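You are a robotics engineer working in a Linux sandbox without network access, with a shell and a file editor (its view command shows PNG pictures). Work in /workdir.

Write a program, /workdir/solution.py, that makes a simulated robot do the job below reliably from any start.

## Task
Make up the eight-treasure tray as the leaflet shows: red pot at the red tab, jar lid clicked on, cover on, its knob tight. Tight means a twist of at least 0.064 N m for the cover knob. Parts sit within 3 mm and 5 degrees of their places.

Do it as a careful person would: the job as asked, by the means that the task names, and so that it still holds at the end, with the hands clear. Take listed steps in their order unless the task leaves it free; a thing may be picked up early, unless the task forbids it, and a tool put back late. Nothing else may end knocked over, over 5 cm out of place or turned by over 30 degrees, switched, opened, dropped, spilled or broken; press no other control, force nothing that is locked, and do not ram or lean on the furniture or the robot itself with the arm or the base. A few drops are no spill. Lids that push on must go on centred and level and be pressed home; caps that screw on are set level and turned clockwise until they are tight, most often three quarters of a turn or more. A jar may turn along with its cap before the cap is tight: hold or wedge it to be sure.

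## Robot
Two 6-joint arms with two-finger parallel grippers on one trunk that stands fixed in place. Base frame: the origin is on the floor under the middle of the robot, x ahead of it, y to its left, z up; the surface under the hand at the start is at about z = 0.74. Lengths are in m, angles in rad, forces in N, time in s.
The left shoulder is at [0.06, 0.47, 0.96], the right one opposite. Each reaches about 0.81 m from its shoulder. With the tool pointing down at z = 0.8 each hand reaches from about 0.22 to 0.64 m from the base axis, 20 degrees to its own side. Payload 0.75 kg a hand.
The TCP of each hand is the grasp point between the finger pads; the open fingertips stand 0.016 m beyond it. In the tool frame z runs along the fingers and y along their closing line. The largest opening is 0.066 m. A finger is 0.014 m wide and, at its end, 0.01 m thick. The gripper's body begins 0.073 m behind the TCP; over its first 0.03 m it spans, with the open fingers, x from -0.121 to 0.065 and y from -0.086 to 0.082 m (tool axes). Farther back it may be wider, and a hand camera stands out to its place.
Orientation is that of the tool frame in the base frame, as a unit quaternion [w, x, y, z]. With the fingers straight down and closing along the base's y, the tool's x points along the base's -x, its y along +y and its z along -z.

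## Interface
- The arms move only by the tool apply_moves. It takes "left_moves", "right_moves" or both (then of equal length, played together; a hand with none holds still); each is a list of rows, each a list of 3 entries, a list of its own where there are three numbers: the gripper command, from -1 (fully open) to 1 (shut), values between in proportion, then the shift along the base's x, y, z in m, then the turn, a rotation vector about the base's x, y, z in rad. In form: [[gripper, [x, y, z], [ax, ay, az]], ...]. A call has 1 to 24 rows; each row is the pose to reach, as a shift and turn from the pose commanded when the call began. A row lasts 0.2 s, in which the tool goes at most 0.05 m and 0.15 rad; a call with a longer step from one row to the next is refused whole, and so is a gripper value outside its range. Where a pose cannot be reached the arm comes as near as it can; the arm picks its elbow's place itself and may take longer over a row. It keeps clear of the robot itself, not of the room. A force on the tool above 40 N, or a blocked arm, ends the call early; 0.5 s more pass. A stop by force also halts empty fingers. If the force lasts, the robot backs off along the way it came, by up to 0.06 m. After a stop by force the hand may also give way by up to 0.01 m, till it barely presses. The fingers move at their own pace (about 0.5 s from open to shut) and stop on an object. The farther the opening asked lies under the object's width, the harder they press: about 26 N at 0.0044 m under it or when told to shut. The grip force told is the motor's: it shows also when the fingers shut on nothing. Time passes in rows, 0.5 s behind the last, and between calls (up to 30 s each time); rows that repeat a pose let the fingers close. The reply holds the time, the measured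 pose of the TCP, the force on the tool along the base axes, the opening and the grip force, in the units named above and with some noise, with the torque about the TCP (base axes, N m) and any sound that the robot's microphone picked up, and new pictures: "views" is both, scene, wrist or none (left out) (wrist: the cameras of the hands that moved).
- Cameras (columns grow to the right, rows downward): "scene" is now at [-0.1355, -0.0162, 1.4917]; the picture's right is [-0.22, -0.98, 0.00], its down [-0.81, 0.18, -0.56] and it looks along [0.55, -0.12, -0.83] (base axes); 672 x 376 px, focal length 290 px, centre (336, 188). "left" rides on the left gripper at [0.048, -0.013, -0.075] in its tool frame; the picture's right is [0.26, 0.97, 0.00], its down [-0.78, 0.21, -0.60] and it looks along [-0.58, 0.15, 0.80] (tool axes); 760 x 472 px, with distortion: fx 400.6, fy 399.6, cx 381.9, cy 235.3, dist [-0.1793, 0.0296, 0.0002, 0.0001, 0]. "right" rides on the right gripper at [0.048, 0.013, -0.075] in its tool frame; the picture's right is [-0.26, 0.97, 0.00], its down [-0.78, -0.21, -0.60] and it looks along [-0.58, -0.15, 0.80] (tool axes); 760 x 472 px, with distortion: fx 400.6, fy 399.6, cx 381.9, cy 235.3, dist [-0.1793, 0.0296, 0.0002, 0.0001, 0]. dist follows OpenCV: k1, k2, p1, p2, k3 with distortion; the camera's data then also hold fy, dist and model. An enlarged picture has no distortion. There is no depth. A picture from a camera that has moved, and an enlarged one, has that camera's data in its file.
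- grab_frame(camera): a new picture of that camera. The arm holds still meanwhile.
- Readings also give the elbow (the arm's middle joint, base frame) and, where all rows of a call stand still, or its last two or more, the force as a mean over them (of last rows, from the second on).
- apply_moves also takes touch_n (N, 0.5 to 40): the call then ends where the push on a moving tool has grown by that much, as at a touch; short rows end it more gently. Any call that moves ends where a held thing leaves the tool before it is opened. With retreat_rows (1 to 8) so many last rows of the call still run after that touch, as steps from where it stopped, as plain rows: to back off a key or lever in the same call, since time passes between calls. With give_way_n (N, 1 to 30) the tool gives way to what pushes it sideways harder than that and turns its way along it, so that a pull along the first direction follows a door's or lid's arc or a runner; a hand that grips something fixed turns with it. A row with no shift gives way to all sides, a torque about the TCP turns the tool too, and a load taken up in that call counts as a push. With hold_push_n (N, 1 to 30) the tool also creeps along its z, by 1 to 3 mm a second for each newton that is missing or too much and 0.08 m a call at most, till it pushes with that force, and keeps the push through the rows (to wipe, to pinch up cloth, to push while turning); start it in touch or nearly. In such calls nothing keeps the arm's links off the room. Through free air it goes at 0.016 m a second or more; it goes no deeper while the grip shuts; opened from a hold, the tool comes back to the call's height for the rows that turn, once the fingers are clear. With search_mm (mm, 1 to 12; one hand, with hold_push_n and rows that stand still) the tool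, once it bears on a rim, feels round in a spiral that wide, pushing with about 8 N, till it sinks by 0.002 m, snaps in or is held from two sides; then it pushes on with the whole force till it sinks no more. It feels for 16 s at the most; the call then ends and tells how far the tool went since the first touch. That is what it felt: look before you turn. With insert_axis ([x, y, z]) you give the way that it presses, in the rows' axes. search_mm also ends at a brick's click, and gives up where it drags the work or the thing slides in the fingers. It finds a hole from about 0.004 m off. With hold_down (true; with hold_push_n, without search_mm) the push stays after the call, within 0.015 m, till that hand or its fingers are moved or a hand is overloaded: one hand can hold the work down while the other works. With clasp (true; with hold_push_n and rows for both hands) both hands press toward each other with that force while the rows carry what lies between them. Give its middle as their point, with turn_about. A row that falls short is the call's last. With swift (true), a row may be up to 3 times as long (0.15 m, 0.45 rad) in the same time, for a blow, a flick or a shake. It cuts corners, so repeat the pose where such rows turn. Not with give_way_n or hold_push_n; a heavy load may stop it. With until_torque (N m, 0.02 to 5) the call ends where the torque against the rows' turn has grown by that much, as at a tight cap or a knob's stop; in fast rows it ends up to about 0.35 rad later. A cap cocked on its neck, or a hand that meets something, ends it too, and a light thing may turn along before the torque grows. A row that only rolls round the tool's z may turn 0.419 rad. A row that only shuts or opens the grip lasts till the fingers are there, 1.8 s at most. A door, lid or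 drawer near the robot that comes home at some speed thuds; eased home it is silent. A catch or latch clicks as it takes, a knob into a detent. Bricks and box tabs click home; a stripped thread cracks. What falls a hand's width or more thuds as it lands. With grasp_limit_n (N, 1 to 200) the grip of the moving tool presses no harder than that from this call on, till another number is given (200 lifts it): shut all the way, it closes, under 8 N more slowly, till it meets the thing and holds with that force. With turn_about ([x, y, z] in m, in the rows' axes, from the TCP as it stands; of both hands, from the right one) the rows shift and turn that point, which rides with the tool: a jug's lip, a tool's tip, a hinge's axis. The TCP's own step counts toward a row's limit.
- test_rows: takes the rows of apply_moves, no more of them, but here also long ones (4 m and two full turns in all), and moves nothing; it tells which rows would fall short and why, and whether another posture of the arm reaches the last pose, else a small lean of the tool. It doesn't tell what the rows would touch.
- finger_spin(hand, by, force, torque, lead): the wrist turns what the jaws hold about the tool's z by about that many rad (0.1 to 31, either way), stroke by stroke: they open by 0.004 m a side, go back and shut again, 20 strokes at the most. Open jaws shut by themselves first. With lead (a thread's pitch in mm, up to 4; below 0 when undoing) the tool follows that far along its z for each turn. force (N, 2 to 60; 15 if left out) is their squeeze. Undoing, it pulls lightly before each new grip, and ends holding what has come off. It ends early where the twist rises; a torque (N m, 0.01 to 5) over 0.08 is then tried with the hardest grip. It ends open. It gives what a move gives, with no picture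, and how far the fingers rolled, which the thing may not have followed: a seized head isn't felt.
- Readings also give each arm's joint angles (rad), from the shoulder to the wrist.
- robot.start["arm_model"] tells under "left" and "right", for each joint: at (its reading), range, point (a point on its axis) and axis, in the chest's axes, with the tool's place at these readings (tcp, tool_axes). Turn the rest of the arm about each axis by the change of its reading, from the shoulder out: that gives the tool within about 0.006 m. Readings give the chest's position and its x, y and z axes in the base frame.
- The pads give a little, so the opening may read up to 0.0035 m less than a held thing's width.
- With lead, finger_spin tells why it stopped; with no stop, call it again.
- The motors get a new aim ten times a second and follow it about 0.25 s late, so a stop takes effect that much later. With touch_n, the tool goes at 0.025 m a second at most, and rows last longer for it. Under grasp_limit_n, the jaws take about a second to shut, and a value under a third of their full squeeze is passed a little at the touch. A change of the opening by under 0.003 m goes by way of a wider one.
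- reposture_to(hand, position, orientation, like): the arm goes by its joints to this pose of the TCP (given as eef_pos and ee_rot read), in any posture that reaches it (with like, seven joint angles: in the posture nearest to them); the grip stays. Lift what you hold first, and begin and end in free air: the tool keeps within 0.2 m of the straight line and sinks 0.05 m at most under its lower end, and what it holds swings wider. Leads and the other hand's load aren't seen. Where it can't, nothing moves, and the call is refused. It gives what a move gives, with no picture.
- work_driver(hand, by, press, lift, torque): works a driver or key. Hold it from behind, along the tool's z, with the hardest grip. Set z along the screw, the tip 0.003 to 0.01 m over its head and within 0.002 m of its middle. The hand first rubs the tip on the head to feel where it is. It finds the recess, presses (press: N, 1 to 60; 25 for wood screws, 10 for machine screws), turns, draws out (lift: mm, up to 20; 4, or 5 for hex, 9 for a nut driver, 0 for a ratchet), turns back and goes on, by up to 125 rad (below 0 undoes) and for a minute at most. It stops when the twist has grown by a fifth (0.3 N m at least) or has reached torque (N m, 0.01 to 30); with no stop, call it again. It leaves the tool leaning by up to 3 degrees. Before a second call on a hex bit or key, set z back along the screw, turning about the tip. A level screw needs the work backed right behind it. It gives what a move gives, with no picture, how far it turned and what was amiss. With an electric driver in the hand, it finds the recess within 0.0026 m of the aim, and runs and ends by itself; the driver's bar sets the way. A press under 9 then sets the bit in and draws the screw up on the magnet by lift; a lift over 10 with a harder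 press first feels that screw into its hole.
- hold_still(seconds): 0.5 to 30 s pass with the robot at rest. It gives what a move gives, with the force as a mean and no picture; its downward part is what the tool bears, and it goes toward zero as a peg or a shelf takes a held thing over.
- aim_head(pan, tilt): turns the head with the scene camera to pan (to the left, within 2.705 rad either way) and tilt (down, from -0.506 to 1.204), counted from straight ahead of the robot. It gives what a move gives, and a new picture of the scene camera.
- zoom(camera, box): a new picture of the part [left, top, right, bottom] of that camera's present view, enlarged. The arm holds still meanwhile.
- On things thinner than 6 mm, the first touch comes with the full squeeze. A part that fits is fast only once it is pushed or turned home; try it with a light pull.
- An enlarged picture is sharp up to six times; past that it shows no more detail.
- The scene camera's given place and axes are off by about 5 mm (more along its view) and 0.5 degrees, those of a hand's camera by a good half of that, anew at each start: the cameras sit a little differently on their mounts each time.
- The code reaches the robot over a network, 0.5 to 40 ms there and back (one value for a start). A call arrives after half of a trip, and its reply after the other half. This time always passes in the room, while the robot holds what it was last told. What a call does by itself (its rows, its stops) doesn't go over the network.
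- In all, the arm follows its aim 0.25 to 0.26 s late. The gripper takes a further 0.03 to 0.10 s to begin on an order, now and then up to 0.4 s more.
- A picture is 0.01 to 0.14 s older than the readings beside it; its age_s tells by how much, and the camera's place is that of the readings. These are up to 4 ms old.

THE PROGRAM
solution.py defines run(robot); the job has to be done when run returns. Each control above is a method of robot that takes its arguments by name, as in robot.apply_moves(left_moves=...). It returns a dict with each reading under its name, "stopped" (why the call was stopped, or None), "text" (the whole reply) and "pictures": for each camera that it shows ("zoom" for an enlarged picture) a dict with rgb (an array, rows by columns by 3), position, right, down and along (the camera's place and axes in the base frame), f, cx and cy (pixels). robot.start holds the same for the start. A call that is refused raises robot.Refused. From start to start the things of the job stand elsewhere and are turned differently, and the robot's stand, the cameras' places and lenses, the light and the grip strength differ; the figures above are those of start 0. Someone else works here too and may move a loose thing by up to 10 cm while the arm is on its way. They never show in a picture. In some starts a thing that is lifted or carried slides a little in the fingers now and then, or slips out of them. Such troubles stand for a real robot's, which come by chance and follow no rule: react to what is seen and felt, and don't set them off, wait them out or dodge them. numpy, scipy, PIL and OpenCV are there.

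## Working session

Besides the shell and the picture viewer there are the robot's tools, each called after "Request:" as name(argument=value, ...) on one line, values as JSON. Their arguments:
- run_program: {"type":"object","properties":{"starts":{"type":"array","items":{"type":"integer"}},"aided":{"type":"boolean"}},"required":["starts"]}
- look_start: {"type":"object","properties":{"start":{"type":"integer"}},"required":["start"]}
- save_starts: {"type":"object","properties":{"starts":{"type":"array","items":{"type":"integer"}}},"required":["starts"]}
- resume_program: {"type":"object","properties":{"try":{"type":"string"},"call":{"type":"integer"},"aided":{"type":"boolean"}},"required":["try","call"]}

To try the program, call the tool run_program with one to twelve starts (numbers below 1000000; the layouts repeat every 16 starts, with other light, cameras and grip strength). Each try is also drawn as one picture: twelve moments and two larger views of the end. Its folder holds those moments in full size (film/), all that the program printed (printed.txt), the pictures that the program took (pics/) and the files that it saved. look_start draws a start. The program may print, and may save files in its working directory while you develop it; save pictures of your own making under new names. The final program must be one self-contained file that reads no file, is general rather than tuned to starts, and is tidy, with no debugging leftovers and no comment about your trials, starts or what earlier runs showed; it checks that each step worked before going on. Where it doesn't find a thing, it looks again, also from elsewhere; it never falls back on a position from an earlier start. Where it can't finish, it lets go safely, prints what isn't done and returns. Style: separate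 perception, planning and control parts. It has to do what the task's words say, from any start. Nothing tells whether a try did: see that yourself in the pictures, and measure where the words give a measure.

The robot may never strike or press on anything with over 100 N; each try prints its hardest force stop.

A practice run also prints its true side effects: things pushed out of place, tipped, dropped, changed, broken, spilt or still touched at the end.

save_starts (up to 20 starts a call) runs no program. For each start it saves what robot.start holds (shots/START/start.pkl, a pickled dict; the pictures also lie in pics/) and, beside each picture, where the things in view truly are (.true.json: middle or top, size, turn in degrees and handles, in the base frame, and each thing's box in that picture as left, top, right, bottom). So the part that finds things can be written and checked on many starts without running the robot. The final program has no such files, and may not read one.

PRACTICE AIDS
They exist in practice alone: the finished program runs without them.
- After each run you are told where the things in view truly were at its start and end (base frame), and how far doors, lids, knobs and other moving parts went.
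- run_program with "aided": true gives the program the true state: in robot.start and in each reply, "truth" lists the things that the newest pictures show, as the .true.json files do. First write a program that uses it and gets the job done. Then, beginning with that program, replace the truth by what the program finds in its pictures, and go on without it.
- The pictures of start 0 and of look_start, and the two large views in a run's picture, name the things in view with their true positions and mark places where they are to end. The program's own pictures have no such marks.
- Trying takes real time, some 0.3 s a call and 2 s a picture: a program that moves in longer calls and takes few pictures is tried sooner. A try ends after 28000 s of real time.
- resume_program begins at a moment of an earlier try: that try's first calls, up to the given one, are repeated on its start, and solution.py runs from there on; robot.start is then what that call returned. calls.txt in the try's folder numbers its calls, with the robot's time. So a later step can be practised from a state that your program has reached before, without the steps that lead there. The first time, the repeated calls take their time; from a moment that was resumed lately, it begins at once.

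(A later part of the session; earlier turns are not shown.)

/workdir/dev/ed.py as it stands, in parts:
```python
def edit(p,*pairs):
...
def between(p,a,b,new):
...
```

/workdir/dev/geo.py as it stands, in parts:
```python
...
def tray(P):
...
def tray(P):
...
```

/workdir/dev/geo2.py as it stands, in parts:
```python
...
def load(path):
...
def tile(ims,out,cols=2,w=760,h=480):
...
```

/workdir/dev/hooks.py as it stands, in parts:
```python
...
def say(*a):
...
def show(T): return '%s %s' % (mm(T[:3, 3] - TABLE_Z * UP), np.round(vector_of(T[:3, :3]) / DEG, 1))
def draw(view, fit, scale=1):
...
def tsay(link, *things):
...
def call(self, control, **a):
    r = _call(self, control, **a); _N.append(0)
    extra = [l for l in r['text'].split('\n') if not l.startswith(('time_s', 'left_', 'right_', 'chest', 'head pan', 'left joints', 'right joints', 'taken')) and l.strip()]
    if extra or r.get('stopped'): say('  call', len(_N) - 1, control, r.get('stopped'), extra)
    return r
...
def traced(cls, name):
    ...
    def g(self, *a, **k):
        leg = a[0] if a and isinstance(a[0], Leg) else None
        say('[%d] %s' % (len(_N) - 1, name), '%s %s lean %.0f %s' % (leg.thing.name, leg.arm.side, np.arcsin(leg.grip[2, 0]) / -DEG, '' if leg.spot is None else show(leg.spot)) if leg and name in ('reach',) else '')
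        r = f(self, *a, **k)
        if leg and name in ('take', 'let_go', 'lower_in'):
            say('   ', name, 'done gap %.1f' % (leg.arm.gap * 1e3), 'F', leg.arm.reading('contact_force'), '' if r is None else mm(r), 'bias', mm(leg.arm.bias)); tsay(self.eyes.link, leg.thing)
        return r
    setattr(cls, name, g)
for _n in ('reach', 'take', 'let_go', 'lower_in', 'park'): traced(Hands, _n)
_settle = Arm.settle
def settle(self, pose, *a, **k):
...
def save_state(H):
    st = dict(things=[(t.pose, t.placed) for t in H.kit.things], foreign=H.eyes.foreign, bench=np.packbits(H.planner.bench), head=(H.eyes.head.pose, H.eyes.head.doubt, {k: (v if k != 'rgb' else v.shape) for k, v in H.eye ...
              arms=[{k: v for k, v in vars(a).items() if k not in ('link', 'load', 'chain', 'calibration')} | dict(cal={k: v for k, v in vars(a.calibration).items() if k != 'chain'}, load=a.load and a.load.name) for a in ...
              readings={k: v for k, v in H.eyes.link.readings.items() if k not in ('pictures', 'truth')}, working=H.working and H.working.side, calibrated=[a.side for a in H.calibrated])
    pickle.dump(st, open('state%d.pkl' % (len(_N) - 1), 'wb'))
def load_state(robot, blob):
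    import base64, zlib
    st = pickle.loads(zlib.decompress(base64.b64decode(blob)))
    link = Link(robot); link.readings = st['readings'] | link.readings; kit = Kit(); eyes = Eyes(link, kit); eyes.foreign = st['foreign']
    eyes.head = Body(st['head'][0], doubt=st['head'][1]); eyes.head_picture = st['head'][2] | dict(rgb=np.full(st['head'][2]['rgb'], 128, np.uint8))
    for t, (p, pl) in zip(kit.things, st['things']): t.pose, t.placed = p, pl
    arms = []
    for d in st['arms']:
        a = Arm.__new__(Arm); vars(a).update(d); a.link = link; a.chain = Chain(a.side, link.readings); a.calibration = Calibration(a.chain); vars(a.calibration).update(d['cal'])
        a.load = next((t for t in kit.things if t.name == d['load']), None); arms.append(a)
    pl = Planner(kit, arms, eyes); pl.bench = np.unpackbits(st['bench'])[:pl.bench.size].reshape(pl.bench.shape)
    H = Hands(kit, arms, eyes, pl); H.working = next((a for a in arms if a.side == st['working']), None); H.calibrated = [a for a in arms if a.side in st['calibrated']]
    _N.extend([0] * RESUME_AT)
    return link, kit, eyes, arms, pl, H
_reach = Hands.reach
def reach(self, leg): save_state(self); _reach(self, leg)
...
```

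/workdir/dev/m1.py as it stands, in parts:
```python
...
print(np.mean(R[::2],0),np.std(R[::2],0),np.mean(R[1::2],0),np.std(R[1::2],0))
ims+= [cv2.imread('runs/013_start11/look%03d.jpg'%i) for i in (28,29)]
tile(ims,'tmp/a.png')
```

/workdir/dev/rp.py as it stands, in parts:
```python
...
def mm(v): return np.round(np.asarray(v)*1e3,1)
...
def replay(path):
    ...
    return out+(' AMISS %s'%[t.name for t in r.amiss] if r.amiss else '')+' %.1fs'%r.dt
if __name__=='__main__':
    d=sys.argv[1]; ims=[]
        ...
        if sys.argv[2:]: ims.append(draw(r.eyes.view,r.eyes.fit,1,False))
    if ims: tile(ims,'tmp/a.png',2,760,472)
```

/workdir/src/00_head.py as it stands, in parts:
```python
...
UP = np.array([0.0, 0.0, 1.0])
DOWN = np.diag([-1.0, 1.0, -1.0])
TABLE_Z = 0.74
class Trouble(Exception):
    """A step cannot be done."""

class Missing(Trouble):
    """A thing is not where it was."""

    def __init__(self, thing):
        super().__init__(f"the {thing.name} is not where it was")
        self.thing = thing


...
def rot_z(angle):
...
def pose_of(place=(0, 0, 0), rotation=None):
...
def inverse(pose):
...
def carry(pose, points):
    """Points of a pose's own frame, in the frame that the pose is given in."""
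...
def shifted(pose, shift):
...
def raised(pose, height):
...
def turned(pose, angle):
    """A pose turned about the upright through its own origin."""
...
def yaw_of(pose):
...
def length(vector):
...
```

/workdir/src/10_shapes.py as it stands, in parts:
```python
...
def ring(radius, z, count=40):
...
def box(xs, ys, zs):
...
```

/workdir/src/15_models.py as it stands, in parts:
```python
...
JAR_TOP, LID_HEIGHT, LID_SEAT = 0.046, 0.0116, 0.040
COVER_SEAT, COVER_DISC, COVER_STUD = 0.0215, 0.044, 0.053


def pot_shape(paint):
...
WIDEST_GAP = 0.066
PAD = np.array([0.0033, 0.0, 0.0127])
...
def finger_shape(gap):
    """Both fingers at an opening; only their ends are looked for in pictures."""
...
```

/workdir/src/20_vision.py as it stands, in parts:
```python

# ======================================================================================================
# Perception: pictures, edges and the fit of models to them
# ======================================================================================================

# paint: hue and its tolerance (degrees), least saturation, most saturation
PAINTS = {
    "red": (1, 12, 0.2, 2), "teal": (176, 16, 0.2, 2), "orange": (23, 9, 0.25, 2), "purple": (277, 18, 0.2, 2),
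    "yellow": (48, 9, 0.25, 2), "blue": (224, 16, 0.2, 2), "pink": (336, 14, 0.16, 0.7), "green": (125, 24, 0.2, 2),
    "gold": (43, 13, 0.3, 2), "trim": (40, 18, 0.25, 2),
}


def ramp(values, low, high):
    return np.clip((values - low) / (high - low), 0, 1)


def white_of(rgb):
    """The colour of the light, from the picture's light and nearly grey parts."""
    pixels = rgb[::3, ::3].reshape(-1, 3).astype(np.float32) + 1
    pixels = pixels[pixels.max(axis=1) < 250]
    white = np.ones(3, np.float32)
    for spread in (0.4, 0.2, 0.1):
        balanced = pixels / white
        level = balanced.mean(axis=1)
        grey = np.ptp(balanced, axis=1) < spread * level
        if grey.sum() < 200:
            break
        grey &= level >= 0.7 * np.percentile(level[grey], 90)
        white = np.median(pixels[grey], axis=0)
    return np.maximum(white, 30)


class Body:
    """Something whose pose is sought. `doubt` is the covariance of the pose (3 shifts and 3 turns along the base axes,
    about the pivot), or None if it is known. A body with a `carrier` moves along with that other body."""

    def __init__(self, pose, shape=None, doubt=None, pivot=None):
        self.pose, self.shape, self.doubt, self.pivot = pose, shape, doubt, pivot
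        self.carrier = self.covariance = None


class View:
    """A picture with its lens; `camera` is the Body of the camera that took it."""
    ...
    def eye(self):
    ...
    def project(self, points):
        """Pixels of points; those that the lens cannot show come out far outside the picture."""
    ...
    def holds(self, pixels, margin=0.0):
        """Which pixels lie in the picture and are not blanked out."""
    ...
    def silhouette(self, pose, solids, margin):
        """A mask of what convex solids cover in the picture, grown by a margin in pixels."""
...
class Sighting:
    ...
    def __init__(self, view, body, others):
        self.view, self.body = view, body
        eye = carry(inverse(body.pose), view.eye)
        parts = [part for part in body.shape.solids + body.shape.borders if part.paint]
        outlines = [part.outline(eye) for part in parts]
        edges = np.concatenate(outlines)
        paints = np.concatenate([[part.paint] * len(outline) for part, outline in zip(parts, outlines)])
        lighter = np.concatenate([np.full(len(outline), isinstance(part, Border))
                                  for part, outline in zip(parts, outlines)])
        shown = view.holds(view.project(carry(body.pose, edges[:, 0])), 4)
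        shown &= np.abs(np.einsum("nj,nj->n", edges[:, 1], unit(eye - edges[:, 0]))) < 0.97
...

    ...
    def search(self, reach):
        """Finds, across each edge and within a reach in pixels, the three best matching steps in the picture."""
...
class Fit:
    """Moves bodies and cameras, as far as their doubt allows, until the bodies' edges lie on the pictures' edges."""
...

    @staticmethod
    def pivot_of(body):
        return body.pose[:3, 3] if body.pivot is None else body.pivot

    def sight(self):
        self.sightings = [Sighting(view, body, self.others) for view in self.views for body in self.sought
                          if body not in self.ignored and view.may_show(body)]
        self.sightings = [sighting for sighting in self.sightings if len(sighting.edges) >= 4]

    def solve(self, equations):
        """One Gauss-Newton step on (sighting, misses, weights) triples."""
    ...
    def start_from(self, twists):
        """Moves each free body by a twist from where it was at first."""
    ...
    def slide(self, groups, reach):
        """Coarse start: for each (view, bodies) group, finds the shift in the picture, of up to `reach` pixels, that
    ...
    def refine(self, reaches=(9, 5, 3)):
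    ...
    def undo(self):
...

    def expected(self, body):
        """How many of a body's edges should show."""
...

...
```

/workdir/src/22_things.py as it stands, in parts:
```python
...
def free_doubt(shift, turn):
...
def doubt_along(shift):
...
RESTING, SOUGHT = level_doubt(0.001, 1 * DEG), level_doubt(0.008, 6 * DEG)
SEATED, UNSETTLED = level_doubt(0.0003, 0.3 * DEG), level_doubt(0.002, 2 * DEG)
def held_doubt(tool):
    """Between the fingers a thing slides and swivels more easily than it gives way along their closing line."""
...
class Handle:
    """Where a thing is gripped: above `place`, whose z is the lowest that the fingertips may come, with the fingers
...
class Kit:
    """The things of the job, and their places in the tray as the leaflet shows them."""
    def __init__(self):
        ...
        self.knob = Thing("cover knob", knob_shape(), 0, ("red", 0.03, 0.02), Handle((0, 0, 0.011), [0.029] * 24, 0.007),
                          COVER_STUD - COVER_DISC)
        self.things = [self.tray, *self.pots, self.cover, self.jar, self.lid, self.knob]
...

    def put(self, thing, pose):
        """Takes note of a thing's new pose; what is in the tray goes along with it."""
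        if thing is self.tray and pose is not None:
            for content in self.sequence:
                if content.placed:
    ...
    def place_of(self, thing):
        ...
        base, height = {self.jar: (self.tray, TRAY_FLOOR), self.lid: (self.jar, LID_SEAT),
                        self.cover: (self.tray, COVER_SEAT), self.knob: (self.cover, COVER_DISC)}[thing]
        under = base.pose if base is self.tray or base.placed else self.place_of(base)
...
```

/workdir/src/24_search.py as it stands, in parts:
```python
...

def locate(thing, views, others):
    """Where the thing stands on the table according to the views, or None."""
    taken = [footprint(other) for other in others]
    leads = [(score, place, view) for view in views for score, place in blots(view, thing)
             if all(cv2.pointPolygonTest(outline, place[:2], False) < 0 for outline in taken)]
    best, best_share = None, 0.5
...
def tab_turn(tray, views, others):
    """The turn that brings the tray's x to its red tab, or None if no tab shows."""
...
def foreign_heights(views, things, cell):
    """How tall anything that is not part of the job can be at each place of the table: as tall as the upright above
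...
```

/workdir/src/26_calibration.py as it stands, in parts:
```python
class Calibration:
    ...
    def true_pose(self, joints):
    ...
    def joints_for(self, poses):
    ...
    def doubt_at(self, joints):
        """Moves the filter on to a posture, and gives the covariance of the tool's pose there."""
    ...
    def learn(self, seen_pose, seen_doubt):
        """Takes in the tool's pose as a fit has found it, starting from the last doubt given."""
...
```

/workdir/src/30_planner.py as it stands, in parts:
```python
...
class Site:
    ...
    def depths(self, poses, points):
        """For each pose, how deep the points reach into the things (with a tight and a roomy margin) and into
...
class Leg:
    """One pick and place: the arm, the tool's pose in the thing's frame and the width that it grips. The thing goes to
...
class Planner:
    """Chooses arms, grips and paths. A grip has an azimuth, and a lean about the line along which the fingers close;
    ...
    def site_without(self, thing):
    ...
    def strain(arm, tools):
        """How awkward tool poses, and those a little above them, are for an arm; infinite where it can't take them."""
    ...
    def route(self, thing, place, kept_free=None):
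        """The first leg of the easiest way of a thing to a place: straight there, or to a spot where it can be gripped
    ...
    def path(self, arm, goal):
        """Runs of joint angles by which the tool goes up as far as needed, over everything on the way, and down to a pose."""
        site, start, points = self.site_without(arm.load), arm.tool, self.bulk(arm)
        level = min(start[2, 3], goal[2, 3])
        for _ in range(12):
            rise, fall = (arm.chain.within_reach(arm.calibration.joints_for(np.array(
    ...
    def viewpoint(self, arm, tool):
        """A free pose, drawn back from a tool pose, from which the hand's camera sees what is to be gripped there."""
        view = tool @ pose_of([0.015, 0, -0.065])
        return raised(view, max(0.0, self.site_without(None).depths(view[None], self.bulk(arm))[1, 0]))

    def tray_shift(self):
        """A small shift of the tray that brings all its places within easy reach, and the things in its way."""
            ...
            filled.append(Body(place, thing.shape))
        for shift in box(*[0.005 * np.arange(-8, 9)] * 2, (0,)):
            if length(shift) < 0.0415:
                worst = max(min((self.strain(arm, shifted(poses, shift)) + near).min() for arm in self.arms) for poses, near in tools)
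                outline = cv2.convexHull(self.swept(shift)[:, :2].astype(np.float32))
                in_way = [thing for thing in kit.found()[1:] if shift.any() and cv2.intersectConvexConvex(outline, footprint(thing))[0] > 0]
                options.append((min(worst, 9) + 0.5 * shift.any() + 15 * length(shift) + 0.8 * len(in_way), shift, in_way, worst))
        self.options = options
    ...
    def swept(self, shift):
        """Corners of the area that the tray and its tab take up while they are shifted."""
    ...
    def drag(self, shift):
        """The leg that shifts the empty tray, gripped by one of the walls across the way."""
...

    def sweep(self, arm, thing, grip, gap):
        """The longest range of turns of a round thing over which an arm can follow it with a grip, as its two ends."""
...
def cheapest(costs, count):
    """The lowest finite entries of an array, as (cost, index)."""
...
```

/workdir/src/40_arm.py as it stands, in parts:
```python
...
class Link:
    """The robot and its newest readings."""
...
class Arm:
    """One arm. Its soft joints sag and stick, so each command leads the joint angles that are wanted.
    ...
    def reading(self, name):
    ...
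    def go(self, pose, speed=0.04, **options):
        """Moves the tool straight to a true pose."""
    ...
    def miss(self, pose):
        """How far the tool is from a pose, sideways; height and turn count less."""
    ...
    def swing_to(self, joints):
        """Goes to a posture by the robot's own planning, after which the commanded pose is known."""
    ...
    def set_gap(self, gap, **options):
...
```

```bash
cd /workdir && export OMP_NUM_THREADS=1 OPENBLAS_NUM_THREADS=1; cat > dev/t1.py <<'E'
exec(open('/workdir/dev/rp.py').read().split("if __name__")[0])
ims=[]
for d,n in (('013_start9',18),('013_start9',36),('013_start9',65),('013_start9',11),('013_start9',12),('013_start9',17),('012_start0',7),('013_start11',12)):
    r=replay(f'runs/{d}/look{n:03d}.pkl'); k=r.kit; v=r.eyes.view
    print(n,mm((inverse(k.tray.pose)@k.lid.pose)[:3,3]),mm((inverse(k.tray.pose)@k.jar.pose)[:3,3]),[mm((inverse(k.place_of(p))@p.pose)[:2,3]) for p in k.pots if p.placed])
    f=Fit([v],[k.lid,k.jar,k.tray],k.things); f.sight(); [s.search(3) for s in f.sightings]
    im=draw(v,f,2,False); u=v.project(carry(k.tray.pose,box((-.04,.04),(-.04,.04),(0.01,.075))))*2; lo=np.maximum(u.min(0),0).astype(int); hi=u.max(0).astype(int); ims.append(im[lo[1]:hi[1],lo[0]:hi[0]])
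tile(ims,'tmp/a.png',4,400,450)
E
python3 dev/t1.py
```

```text
18 [ 0.8  1.7 46. ] [-0.3  0.3  6. ] []
36 [ 1.2  1.4 46. ] [-0.3  0.3  6. ] [array([ 0.8, -0.3]), array([-0.1, -0.9]), array([-0.9, -1.5])]
65 [-1.9 -0.  46. ] [-0.3  0.4  6. ] [array([ 1. , -0.3]), array([-0.2, -1. ]), array([-0.7, -1. ]), array([-0.1,  0.1]), array([-0.9,  1.4]), array([0.3, 0.9])]
11 [-62.1 373.4  -0. ] [-0.3  1.5 26.8] []
12 [-61.3 373.   -0. ] [-0.4  0.6  6. ] []
17 [-0.6 -3.  60.7] [-0.3  0.6  6. ] []
7 [ 40.1 322.4  -0. ] [ 0.1 -0.6  7. ] []
12 [-0.4  1.8 59.6] [0.2 1.7 6. ] []
```

View /workdir/tmp/a.png

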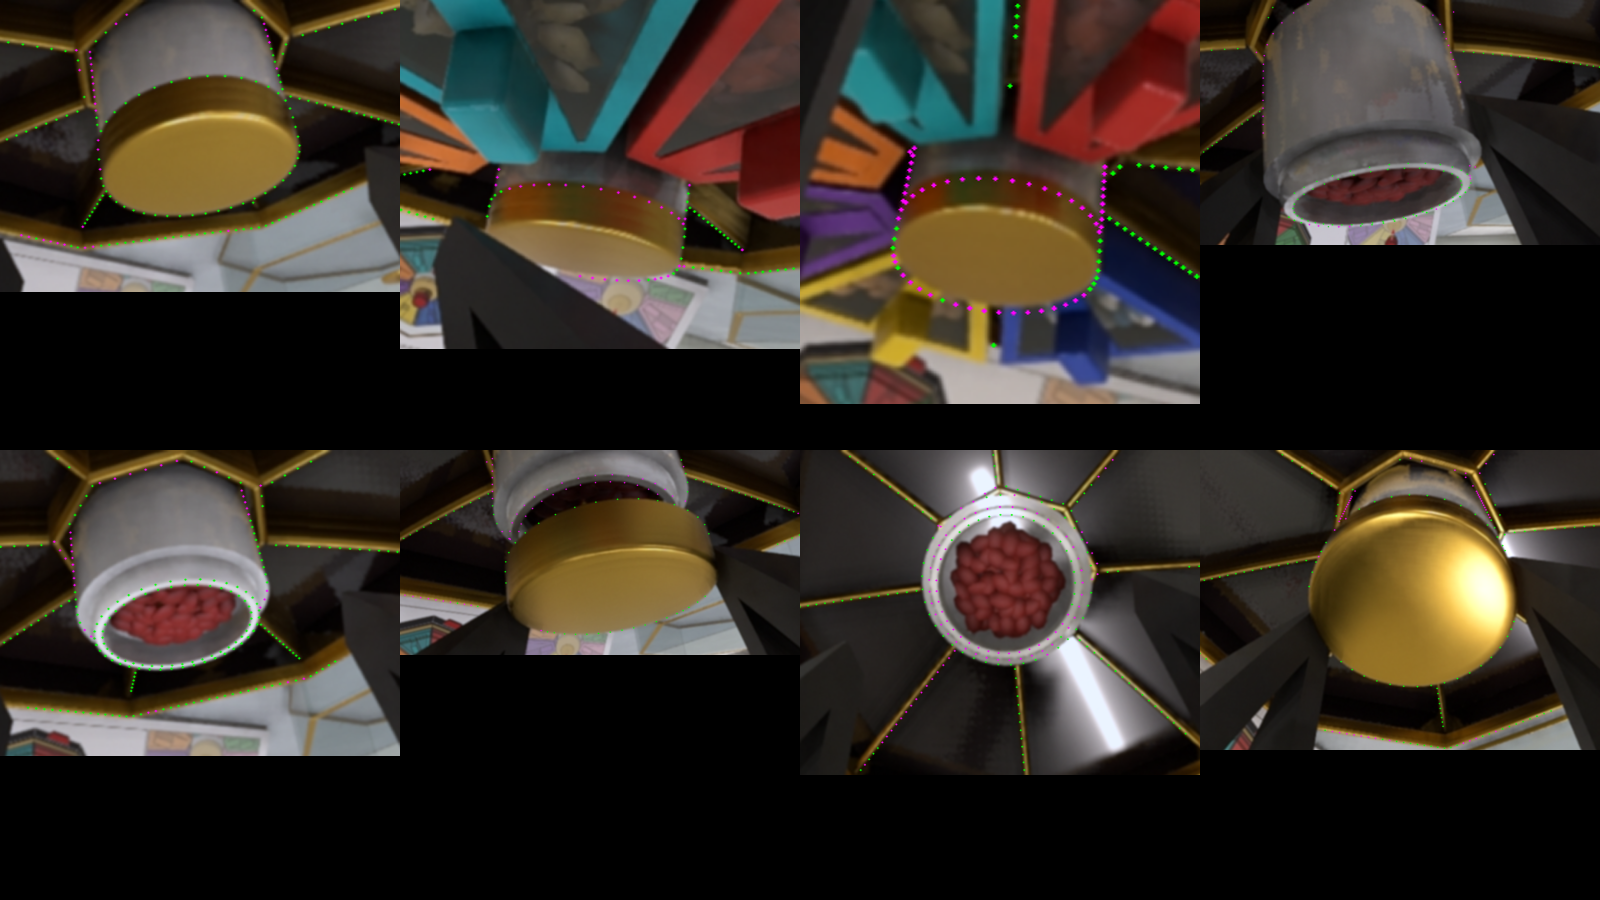

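```bash
cd /workdir && export OMP_NUM_THREADS=1 OPENBLAS_NUM_THREADS=1; python3 - <<'E'
exec(open('dev/ed.py').read())
edit('src/00_head.py',('''class Missing(Trouble):
    """A thing is not where it was."""

    def __init__(self, thing):
        super().__init__(f"the {thing.name} is not where it was")
        self.thing = thing
''','''class Moved(Trouble):
    """Something has been found in a new place, so the plan no longer holds."""
'''))
open('src/28_eyes.py','w').write('''

# ======================================================================================================
# Perception: looking with the head and with the hands
# ======================================================================================================

def camera_pose(picture):
    axes = np.array([picture["right"], picture["down"], picture["along"]]).T
    return pose_of(picture["position"], Rotation.from_matrix(axes).as_matrix())


class Eyes:
    """Keeps the poses of the kit's things, and the arms' calibration, in line with what the cameras show."""

    FOREIGN_CELL = 0.004

    def __init__(self, link, kit):
        self.link, self.kit = link, kit
        self.head = self.head_picture = self.hand_view = self.foreign = None

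    def aim_head(self, pan, tilt):
        self.head_picture = self.link.call("aim_head", pan=pan, tilt=tilt)["pictures"]["scene"]
        pose = camera_pose(self.head_picture)
        self.head = Body(pose, doubt=free_doubt(0.006, 0.01) + doubt_along(0.012 * pose[:3, 2]))

    def close_up(self, middle, reach_x, reach_y):
        """An enlarged view from the head of a part of the table."""
        whole = View(self.head_picture, self.head)
        pixels = np.clip(whole.project(box((-reach_x, reach_x), (-reach_y, reach_y), (0.02,)) + [*middle[:2], TABLE_Z]), 0, whole.size)
        corners = [*np.floor(pixels.min(axis=0)), *np.ceil(pixels.max(axis=0))]
        picture = self.link.call("zoom", camera="scene", box=[int(corner) for corner in corners])["pictures"]["zoom"]
        return View(picture, self.head)

    def survey(self):
        """With the arms out of the way, looks over the whole table and finds whatever is not where it was."""
        kit = self.kit
        views = [self.close_up((x, y), 0.18, 0.33) for x in (0.36, 0.64) for y in (0.29, -0.29)]
        for thing in self.unconfirmed(views):
            thing.pose = None
        for thing in kit.things:
            if thing.pose is None:
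                kit.put(thing, self.locate(thing, views))
        if kit.found():
            self.fit_from_head(views)
            self.foreign = foreign_heights(views, kit.found(), self.FOREIGN_CELL)

    def glance(self, middle):
        """Checks from the head on what stands round a place. Gives the things that it finds elsewhere than they were."""
        view, moved = self.close_up(middle, 0.2, 0.28), []
        for thing in self.unconfirmed([view]):
            pose = self.locate(thing, [view], thing.pose[:3, 3])
            if pose is not None and length((pose - thing.pose)[:3, 3]) > 0.008:
                self.kit.put(thing, pose)
                moved.append(thing)
        return moved

    def locate(self, thing, views, near=None):
        others = [other for other in self.kit.found() if other is not thing and not (other.placed and thing is self.kit.tray)]
        pose = locate(thing, views, others, near)
        if thing is self.kit.tray and pose is not None:
            turn = tab_turn(Body(pose), views, others)
            return None if turn is None else turned(pose, turn)
        return pose

    def unconfirmed(self, views):
        """The things outside the tray, or the tray itself, that should show in views from the head and do not."""
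        if not self.kit.found():
            return []
        fit = self.fit_from_head(views)
        things = [thing for thing in self.kit.found() if not thing.placed and fit.expected(thing) >= 25 and fit.support(thing)[1] < 0.5]
        head = self.head.pose
        fit.undo()
        self.head.pose = head
        return things

    def fit_from_head(self, views):
        things = self.doubt(self.kit.found(), [thing for thing in self.kit.found() if not thing.placed])
        fit = Fit(views, things, ignored=self.kit.mirroring())
        return fit.slide([(view, group) for view in views for group in self.groups(things)], 8).refine((5, 3))

    def doubt(self, things, doubtful):
        for thing in things:
            thing.carrier, thing.pivot = self.kit.tray if thing.placed else None, None
            thing.doubt = (SEATED if thing.placed else RESTING) if thing not in doubtful else UNSETTLED if thing.placed else SOUGHT
        return things

    @staticmethod
    def groups(things):
        """The things, with those together that move together."""
        return [[thing for thing in things if leader in (thing, thing.carrier)] for leader in things if leader.carrier not in things]

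    def find_mount(self, arm):
        """Finds from the open fingertips how the camera sits on a hand. Tells whether they showed well enough."""
        picture = self.link.call("grab_frame", camera=arm.side)["pictures"][arm.side]
        view = View(picture, Body(arm.mount, doubt=free_doubt(0.003, 0.004)))
        fingers = Body(np.eye(4), finger_shape(round(arm.gap, 4)))
        fit = Fit([view], [fingers]).slide([(view, [fingers])], 40).refine((15, 9, 5, 3))
        if fit.support(fingers)[1] > 0.88:
            arm.mount = view.camera.pose
        return arm.mount is view.camera.pose

    def look(self, arm, *doubtful):
        """Takes a picture with a hand's camera. The doubtful things may have moved a little. Gives the things that
        should show and do not."""
        picture = self.link.call("grab_frame", camera=arm.side)["pictures"][arm.side]
        tool, things = arm.tool, self.doubt(self.kit.found(), doubtful)
        view = self.hand_view = View(picture, Body(tool @ arm.mount, None, arm.calibration.doubt_at(arm.joints), tool[:3, 3]))
        view.blind = view.silhouette(tool, finger_shape(round(arm.gap, 3)).solids, 7)
        if arm.load:
            arm.load.pose, arm.load.carrier = tool @ arm.hold, view.camera
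            arm.load.doubt, arm.load.pivot = held_doubt(tool), carry(tool, PAD)
        amiss = self.fit_from_hand(view, things, doubtful)
        arm.calibration.learn(view.camera.pose @ inverse(arm.mount), view.camera.covariance)
        if arm.load and arm.load not in amiss:
            arm.hold = inverse(arm.tool) @ arm.load.pose
        return amiss

    def fit_from_hand(self, view, things, doubtful):
        """Fits the things as they are expected and, if that leaves anything unexplained, after a wider search. Gives
        the things that stay unexplained."""
        spread = np.sqrt(np.diag(view.camera.doubt))
        reach = min(110, 3 * view.focal[0] * (spread[:3].max() / 0.2 + spread[3:].max()))
        ignored, trials = [thing for thing in self.kit.mirroring() if thing not in doubtful], []
        for wide in (False, True):
            fit = Fit([view], things, ignored=ignored)
            if wide:
                self.search_widely(fit, reach, doubtful)
            fit.refine((9, 5, 3))
            shares = {group[0]: fit.support(*group)[1] for group in self.groups(things) + [[thing] for thing in doubtful if thing.placed]
                      if fit.expected(*group) >= 25}
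            trials.append((fit.support(*things)[0], fit.twists, shares))
            fit.undo()
            if reach < 40 and min(shares.values(), default=1) > 0.7:
                break
        _, twists, shares = max(trials, key=lambda trial: trial[0])
        amiss = [thing for thing, share in shares.items() if share < 0.35]
        self.fit = Fit([view], things, ignored=ignored + amiss).start_from(twists).refine((4, 3))
        return amiss

    def search_widely(self, fit, reach, doubtful):
        view, groups = fit.views[0], self.groups(fit.sought)
        while reach > 20:
            fit.slide([(view, [thing for thing in fit.sought if thing.carrier is not view.camera])], reach)
            reach /= 2.2
        fit.slide([(view, group) for group in groups], 12)
        fit.slide([(view, group) for group in groups if group[0] in doubtful or group[0].carrier is view.camera], 30)
''')
between('src/20_vision.py','    def expected(self, body):',None,'''    def expected(self, *bodies):
        """How many of the bodies' edges should show."""
        return sum(len(sighting.edges) for sighting in self.sightings if sighting.body in bodies)

    def support(self, *bodies):
        """How many of the bodies' edges were found, and which share of those that should show."""
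        found = sum(sighting.found() for sighting in self.sightings if sighting.body in bodies)
        return found, found / max(1, self.expected(*bodies))
''')
edit('src/24_search.py',('''def locate(thing, views, others):
    """Where the thing stands on the table according to the views, or None."""''','''def locate(thing, views, others, near=None):
    """Where the thing stands on the table according to the views, if given not far from a place; or None."""'''),
('''             if all(cv2.pointPolygonTest(outline, place[:2], False) < 0 for outline in taken)]''','''             if (near is None or length(place - near) < 0.15)
             and all(cv2.pointPolygonTest(outline, place[:2], False) < 0 for outline in taken)]'''))
edit('src/22_things.py',('''    def put(self, thing, pose):''','''    def mirroring(self):
        """What mirrors its neighbours in the tray too much to be told from them."""
        return [thing for thing in (self.jar, self.lid) if thing.placed]

    def put(self, thing, pose):'''),
('''        if thing is self.tray and pose is not None:
''','''        if thing is self.tray and pose is not None and thing.pose is not None:
'''),('''                          COVER_STUD - COVER_DISC)''','''                          COVER_STUD - COVER_DISC - KNOB_PERCH)'''),
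('self.knob: (self.cover, COVER_DISC)','self.knob: (self.cover, COVER_DISC + KNOB_PERCH)'))
edit('src/15_models.py',('COVER_SEAT, COVER_DISC, COVER_STUD = 0.0215, 0.044, 0.053\n','COVER_SEAT, COVER_DISC, COVER_STUD = 0.0215, 0.044, 0.053\nKNOB_PERCH = 0.007  # over the disc, before the thread has taken it\n'))
edit('src/30_planner.py',('''        level = min(start[2, 3], goal[2, 3])
''','''        level = max(min(start[2, 3], goal[2, 3]), *(self.over_everything(pose, points) for pose in (start, goal)))
'''),('''    @staticmethod
    def bulk(arm):''','''    @staticmethod
    def over_everything(tool, points):
        """The tool's height at which the points clear any loose thing, wherever it may have been put."""
        return TABLE_Z + COVER_STUD + 0.008 - (points @ tool[2, :3]).min()

    @staticmethod
    def bulk(arm):'''),
('''        return raised(view, max(0.0, self.site_without(None).depths(view[None], self.bulk(arm))[1, 0]))''',
'''        points = self.bulk(arm)
        return raised(view, max(0.0, self.site_without(None).depths(view[None], points)[1, 0], self.over_everything(view, points) - view[2, 3]))'''),
('''        for shift in box(*[0.005 * np.arange(-8, 9)] * 2, (0,)):
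            if length(shift) < 0.0415:
                worst = max(min((self.strain(arm, shifted(poses, shift)) + near).min() for arm in self.arms) for poses, near in tools)
''','''        for shift in box(*[0.006 * np.arange(-10, 11)] * 2, (0,)):
            if length(shift) < 0.061:
                worst = max(min((self.strain(arm, shifted(poses, shift)) + near).min() for arm in self.arms) for poses, near in tools)
'''),('''min(worst, 9) + 0.5 * shift.any() + 15 * length(shift) + 0.8 * len(in_way), shift''','''min(worst, 20) + 0.5 * shift.any() + 15 * length(shift) + 0.8 * len(in_way) + 3 * (length(shift) > 0.044), shift'''))
open('src/50_skills.py','w').write('''

# ======================================================================================================
# Control: skills
# ======================================================================================================

class Hands:
    """Moves the arms about, grips things and sets them down, always by what the hand's camera shows."""

    def __init__(self, kit, arms, eyes, planner):
        self.kit, self.arms, self.eyes, self.planner = kit, arms, eyes, planner
        self.working = None

    def travel(self, arm, pose):
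        if self.working is not arm:
            self.park()
            self.working = arm
        for run_of_joints in self.planner.path(arm, pose):
            arm.follow(run_of_joints, 0.12 if arm.load else 0.22)

    def park(self):
        if self.working:
            self.travel(self.working, self.working.calibration.true_pose(self.working.rest))
            self.working = None

    def calibrate(self, arm):
        """An arm learns where it is from a look over the table."""
        self.travel(arm, pose_of([0.36, self.kit.tray.pose[1, 3] / 2 + 0.16 * arm.sign, TABLE_Z + 0.2], DOWN))
        self.eyes.look(arm)

    def sight(self, arm, thing, glance=False):
        """Looks at a thing that may have moved a little, and makes sure that nothing round it has been put elsewhere."""
        amiss = self.eyes.look(arm, thing)
        moved = self.eyes.glance(thing.pose[:3, 3]) if glance or amiss else []
        if moved:
            raise Moved(f"the {moved[0].name} has been moved")
        if thing in amiss:
            raise Trouble(f"the {thing.name} is not where it should be")

    def reach(self, leg):
        """Brings the open fingers round a thing's handle."""
        arm, thing = leg.arm, leg.thing
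        arm.wanted_gap, entry = leg.gap, thing.height - thing.handle.place[2] + 0.008
        self.travel(arm, self.planner.viewpoint(arm, thing.pose @ leg.grip))
        self.sight(arm, thing, glance=True)
        arm.go(raised(thing.pose @ leg.grip, entry + 0.004), 0.06)
        self.sight(arm, thing)
        arm.settle(raised(thing.pose @ leg.grip, entry), 0.0012)
        arm.go(thing.pose @ leg.grip, 0.03)
        arm.settle(thing.pose @ leg.grip, 0.0012, 2)
        if arm.miss(thing.pose @ leg.grip) > 0.0035:
            raise Trouble(f"the fingers did not get round the {thing.name}")

    def grip(self, leg, **options):
        arm, thing = leg.arm, leg.thing
        arm.set_gap(0.0, **options)
        if not max(0.001, leg.width - 0.004) < arm.gap < leg.width + 0.003:
            raise Trouble(f"the fingers shut to {arm.gap * 1000:.1f} mm on the {thing.name}")

    def take(self, leg):
        arm, thing = leg.arm, leg.thing
        self.reach(leg)
        self.grip(leg)
        arm.load, arm.hold = thing, inverse(arm.tool) @ thing.pose
        arm.hold[1, 3] -= carry(arm.hold, carry(leg.grip, PAD))[1]
        thing.placed = False
        self.eyes.look(arm)

    def let_go(self, leg):
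        """Opens the fingers, draws them back and looks where the thing has come to rest."""
        arm, thing = leg.arm, leg.thing
        held, arm.load = arm.tool @ arm.hold, None
        arm.set_gap(leg.gap)
        thing.pose = pose_of([*held[:2, 3], self.goal_of(leg)[2, 3]], rot_z(yaw_of(held)))
        thing.placed, tool = leg.spot is None, arm.tool
        arm.go(raised(tool, thing.height - thing.handle.place[2] + 0.01), 0.04)
        arm.go(self.planner.viewpoint(arm, tool), 0.08)
        self.sight(arm, thing)

    def goal_of(self, leg):
        return turned(self.kit.place_of(leg.thing), leg.turn) if leg.spot is None else leg.spot

    def over(self, leg, height, offset=(0, 0, 0)):
        """The tool's pose that holds the load at a height over its goal, with an offset along the load's axes."""
        return raised(self.goal_of(leg), height) @ pose_of(offset) @ inverse(leg.arm.hold)

    def height_of(self, leg):
        return leg.arm.tool[2, 3] - self.over(leg, 0)[2, 3]

    def carry_over(self, leg, height):
        """Lifts the load and carries it to a height over its goal."""
        leg.arm.go(raised(leg.arm.tool, 0.015), 0.04)
        self.travel(leg.arm, self.over(leg, height))
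        self.sight_load(leg)

    def sight_load(self, leg):
        amiss = self.eyes.look(leg.arm, *[self.kit.tray] * (leg.spot is None))
        for thing in (leg.thing, self.kit.tray)[:1 + (leg.spot is None)]:
            if thing in amiss:
                raise Trouble(f"the {thing.name} is not where it should be")

    def move_to_spot(self, leg):
        self.take(leg)
        self.carry_over(leg, 0.06)
        leg.arm.go(self.over(leg, 0.012), 0.06)
        leg.arm.go(self.over(leg, -0.002), 0.02, free=False)
        self.let_go(leg)

    def move_into_tray(self, leg):
        self.take(leg)
        self.carry_over(leg, leg.thing.depth + 0.022)
        self.lower_in(leg)
        self.let_go(leg)

    def lower_in(self, leg):
        """Lowers the load into its place. Where it catches on an edge it is worked round a little, or lifted again."""
        arm, thing = leg.arm, leg.thing
        inward = np.array([0.0015, 0, 0]) * (thing in self.kit.pots)
        for _ in range(3):
            arm.go(self.over(leg, thing.depth + 0.008, inward))
            self.sight_load(leg)
            arm.settle(self.over(leg, thing.depth + 0.005, inward), 0.0008)
            arm.go(self.over(leg, max(0, thing.depth - 0.006), inward / 2), 0.02, free=False)
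            arm.go(self.over(leg, -0.002), 0.02, free=False)
            if self.height_of(leg) > 0.003:
                circle = [self.over(leg, self.height_of(leg) - 0.004, offset) for offset in ring(0.002, 0, 8)]
                arm.follow(arm.calibration.joints_for(np.array(circle + [self.over(leg, -0.002)])), 0.008, free=False)
            if self.height_of(leg) < 0.004:
                return
        raise Trouble(f"the {thing.name} does not go down into its place")

    def drag_tray(self, leg):
        self.take(leg)
        for _ in range(3):
            leg.arm.go(leg.spot @ inverse(leg.arm.hold), 0.02, free=False)
        self.let_go(leg)

    def press_lid(self, leg):
        """Presses the middle of the lid with the shut fingertips, harder and harder, until it is heard to snap."""
        arm, lid, sounds = leg.arm, leg.thing, self.eyes.link.sounds
        arm.wanted_gap = 0.012
        self.travel(arm, raised(lid.pose @ leg.grip, 0.012))
        self.sight(arm, lid)
        arm.settle(raised(lid.pose @ leg.grip, 0.005), 0.0012)
        arm.go(raised(lid.pose @ leg.grip, -0.002), 0.02, free=False)
        touch = arm.tool
        for force in range(6, 31, 4):
            if "snap" not in sounds:
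                arm.go(touch, force=-force * UP, free=False)
        arm.go(raised(touch, 0.02), 0.04, free=False)
        if "snap" not in sounds:
            raise Trouble("the jar lid does not click")
''')
edit('src/30_planner.py',('''    def sweep(self''','''    def press(self, thing):
        """The leg that brings the nearly shut fingertips onto the middle of a thing's top."""
        grips = self.grips(Handle((0, 0, thing.height), [0.0] * 24, 0.006))[0]
        costs = np.array([self.costs(arm, thing.pose @ grips, 0.012, self.site_without(thing)) for arm in self.arms])
        for _, (k, a, n) in cheapest(costs, 1):
            return Leg(thing, self.arms[k], grips[a, n], 0.0)
        raise Trouble(f"the {thing.name} is out of reach")

    def sweep(self'''))
open('src/60_job.py','w').write('''

# ======================================================================================================
# The job
# ======================================================================================================

class Job:
    """The leaflet's steps, each tried again from a fresh look when it goes wrong."""

    TRIES = 5

    def __init__(self, robot):
        self.link, self.kit = Link(robot), Kit()
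        self.arms = [Arm(self.link, side) for side in ("left", "right")]
        self.eyes = Eyes(self.link, self.kit)
        self.planner = self.hands = None

    def get_ready(self):
        for arm in self.arms:
            arm.swing_to(arm.rest)
        for arm in self.arms:
            for roll in (0.6, -0.6, 1.2, -1.2, 0.0):
                if self.eyes.find_mount(arm):
                    break
                arm.swing_to(arm.rest + [0, 0, 0, 0, -0.3, roll])
        self.eyes.aim_head(0, 0.9)
        self.eyes.survey()
        self.planner = Planner(self.kit, self.arms, self.eyes)
        self.hands = Hands(self.kit, self.arms, self.eyes, self.planner)
        for arm in self.arms:
            self.hands.calibrate(arm)

    def shift_tray(self):
        shift, in_way = self.planner.tray_shift()
        for thing in in_way:
            self.hands.move_to_spot(self.planner.route(thing, shifted(self.kit.place_of(thing), shift), self.planner.swept(shift)))
        if shift.any():
            self.hands.drag_tray(self.planner.drag(shift))

    def put_in(self, thing):
        for _ in range(4):
            if thing.placed:
                return
            leg = self.planner.route(thing, self.kit.place_of(thing))
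            (self.hands.move_into_tray if leg.spot is None else self.hands.move_to_spot)(leg)
        raise Trouble(f"the {thing.name} does not get to its place")

    def click_lid(self):
        if "snap" not in self.link.sounds:
            self.hands.press_lid(self.planner.press(self.kit.lid))

    def attempt(self, step, *arguments):
        for tries_left in reversed(range(self.TRIES)):
            try:
                return step(*arguments)
            except Moved as news:
                print(news)
            except Trouble as trouble:
                print(trouble)
                if not tries_left:
                    raise
                self.recover()

    def recover(self):
        arm = self.hands.working
        if arm:
            if arm.load and arm.gap > 0.002:
                raise Trouble("still holding")
            arm.load = None
            arm.set_gap(min(WIDEST_GAP, arm.gap + 0.016))
            self.hands.park()
        self.eyes.survey()
''')
edit('dev/hooks.py',("self.view","self.hand_view"),(", calibrated=[a.side for a in H.calibrated])",", sounds=H.eyes.link.sounds)"),("; H.calibrated = [a for a in arms if a.side in st['calibrated']]","; link.sounds = st.get('sounds', [])"),
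("    return link, kit, eyes, arms, pl, H\n","    job = Job.__new__(Job); job.link, job.kit, job.eyes, job.arms, job.planner, job.hands = link, kit, eyes, arms, pl, H\n    return job\n"),
("'lower_in', 'park'): traced","'lower_in', 'press_lid'): traced"),("if extra or r.get('stopped')","if (extra and control != 'zoom') or r.get('stopped')"),
("'' if r is None else mm(r), 'bias', mm(leg.arm.bias))","'h %.1f' % (self.height_of(leg) * 1e3) if name == 'lower_in' else 'rel ' + show(raised(inverse(self.goal_of(leg)) @ leg.thing.pose, TABLE_Z)) if name == 'let_go' else '')"))
edit('dev/rp.py',("eyes.view","eyes.hand_view"))
E
cat >> dev/hooks.py <<'E'
_MOVES = []
_follow = Arm.follow
def follow(self, path, speed, force=np.zeros(3), free=True):
    rec = dict(side=self.side, q0=self.joints, aim0=self.chain.solve(self.aim), path=np.array(path), speed=speed, force=force, free=free, bias=self.bias.copy(), load=self.load and self.load.name, call=len(_N), shoulder=self.chain.shoulder)
    _follow(self, path, speed, force, free)
    rec.update(q1=self.joints, aim1=self.chain.solve(self.aim), F=self.reading('contact_force'), T=self.reading('torque')); _MOVES.append(rec)
    if np.any(force): say('     push', -force[2], self.reading('contact_force'), mm(self.tool[:3, 3]))
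    if len(_MOVES) % 10 == 0: pickle.dump(_MOVES, open('moves.pkl', 'wb'))
Arm.follow = follow
_glance = Eyes.glance
def glance(self, middle):
    t0 = time.process_time(); moved = _glance(self, middle); say('  glance', [t.name for t in moved], '%.1fs' % (time.process_time() - t0)); tsay(self.link, *moved); return moved
Eyes.glance = glance
_print = print
def print(*a, **k):
    _print(*a, **k)
    if 'file' not in k: say('PRINT', len(_N) - 1, *a)
E
cat > dev/x8.py <<'E'
def run(robot):
    job=Job(robot); kit=job.kit
    try:
        job.get_ready()
        job.attempt(job.shift_tray)
        for t in kit.sequence:
            job.attempt(job.put_in,t)
            if t is kit.lid: job.attempt(job.click_lid)
        save_state(job.hands)
    except Trouble as t:
        print('END',t); save_state(job.hands)
E
dev/mk.sh dev/hooks.py dev/x8.py; python3 dev/rp.py 013_start9 78 79 80 81 ; python3 dev/p1.py 4
```

```text
built
078 - corr [-0.1  0.4  0.1] [-0.  -0.  -0.1] tra:5/32 pin:58/59 cov:267/286 0.8s
079 cover corr [-0.6  0.1 -0.5] [-0.   0.   0.4] tra:0/30 pur:34/39 yel:52/54 blu:64/73 pin:79/79 cov:183/194 kno:9/11 0.9s
080 cover corr [-0.1 -0.7 -1. ] [-0.2  0.   0.1] tea:34/34 ora:158/162 pur:71/74 yel:59/61 blu:149/151 pin:80/90 cov:183/194 RELERR [-0.8  0.7 -1. ] 1.0s
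081 cover corr [ 0.1 -0.1  0.4] [-0.1 -0.   0. ] tea:61/61 ora:161/162 pur:56/59 yel:42/45 blu:148/151 pin:82/96 cov:188/194 RELERR [-0.5  0.5 -1.6] 1.0s
4 shift [-36.  18.] ['blue pot'] worst 2.32 (unshifted inf) 14.3s
    aside L>0.40,0.06:-0(4.3) jar:R>0.40,-0.14:-0(4.0)L35(1.5) lid:R>0.40,-0.14:5(6.1)L35(3.4) red:R>0.44,-0.02:5(2.8)L15(0.3) tea:R30(1.8) ora:L>0.42,0.41:-0(5.4)L45(3.0) pur:L>0.49,0.45:-0(5.1)L40(2.6) yel:R>0.42,-0.11:35(6.9)L45(3.3) blu:L25(0.9) pin:R>0.42,-0.03:5(2.8)L15(0.3) gre:L-0(0.2) cov:L20(0.6) kno:R>0.40,-0.08:45(5.0)L25(0.4) 27s
```

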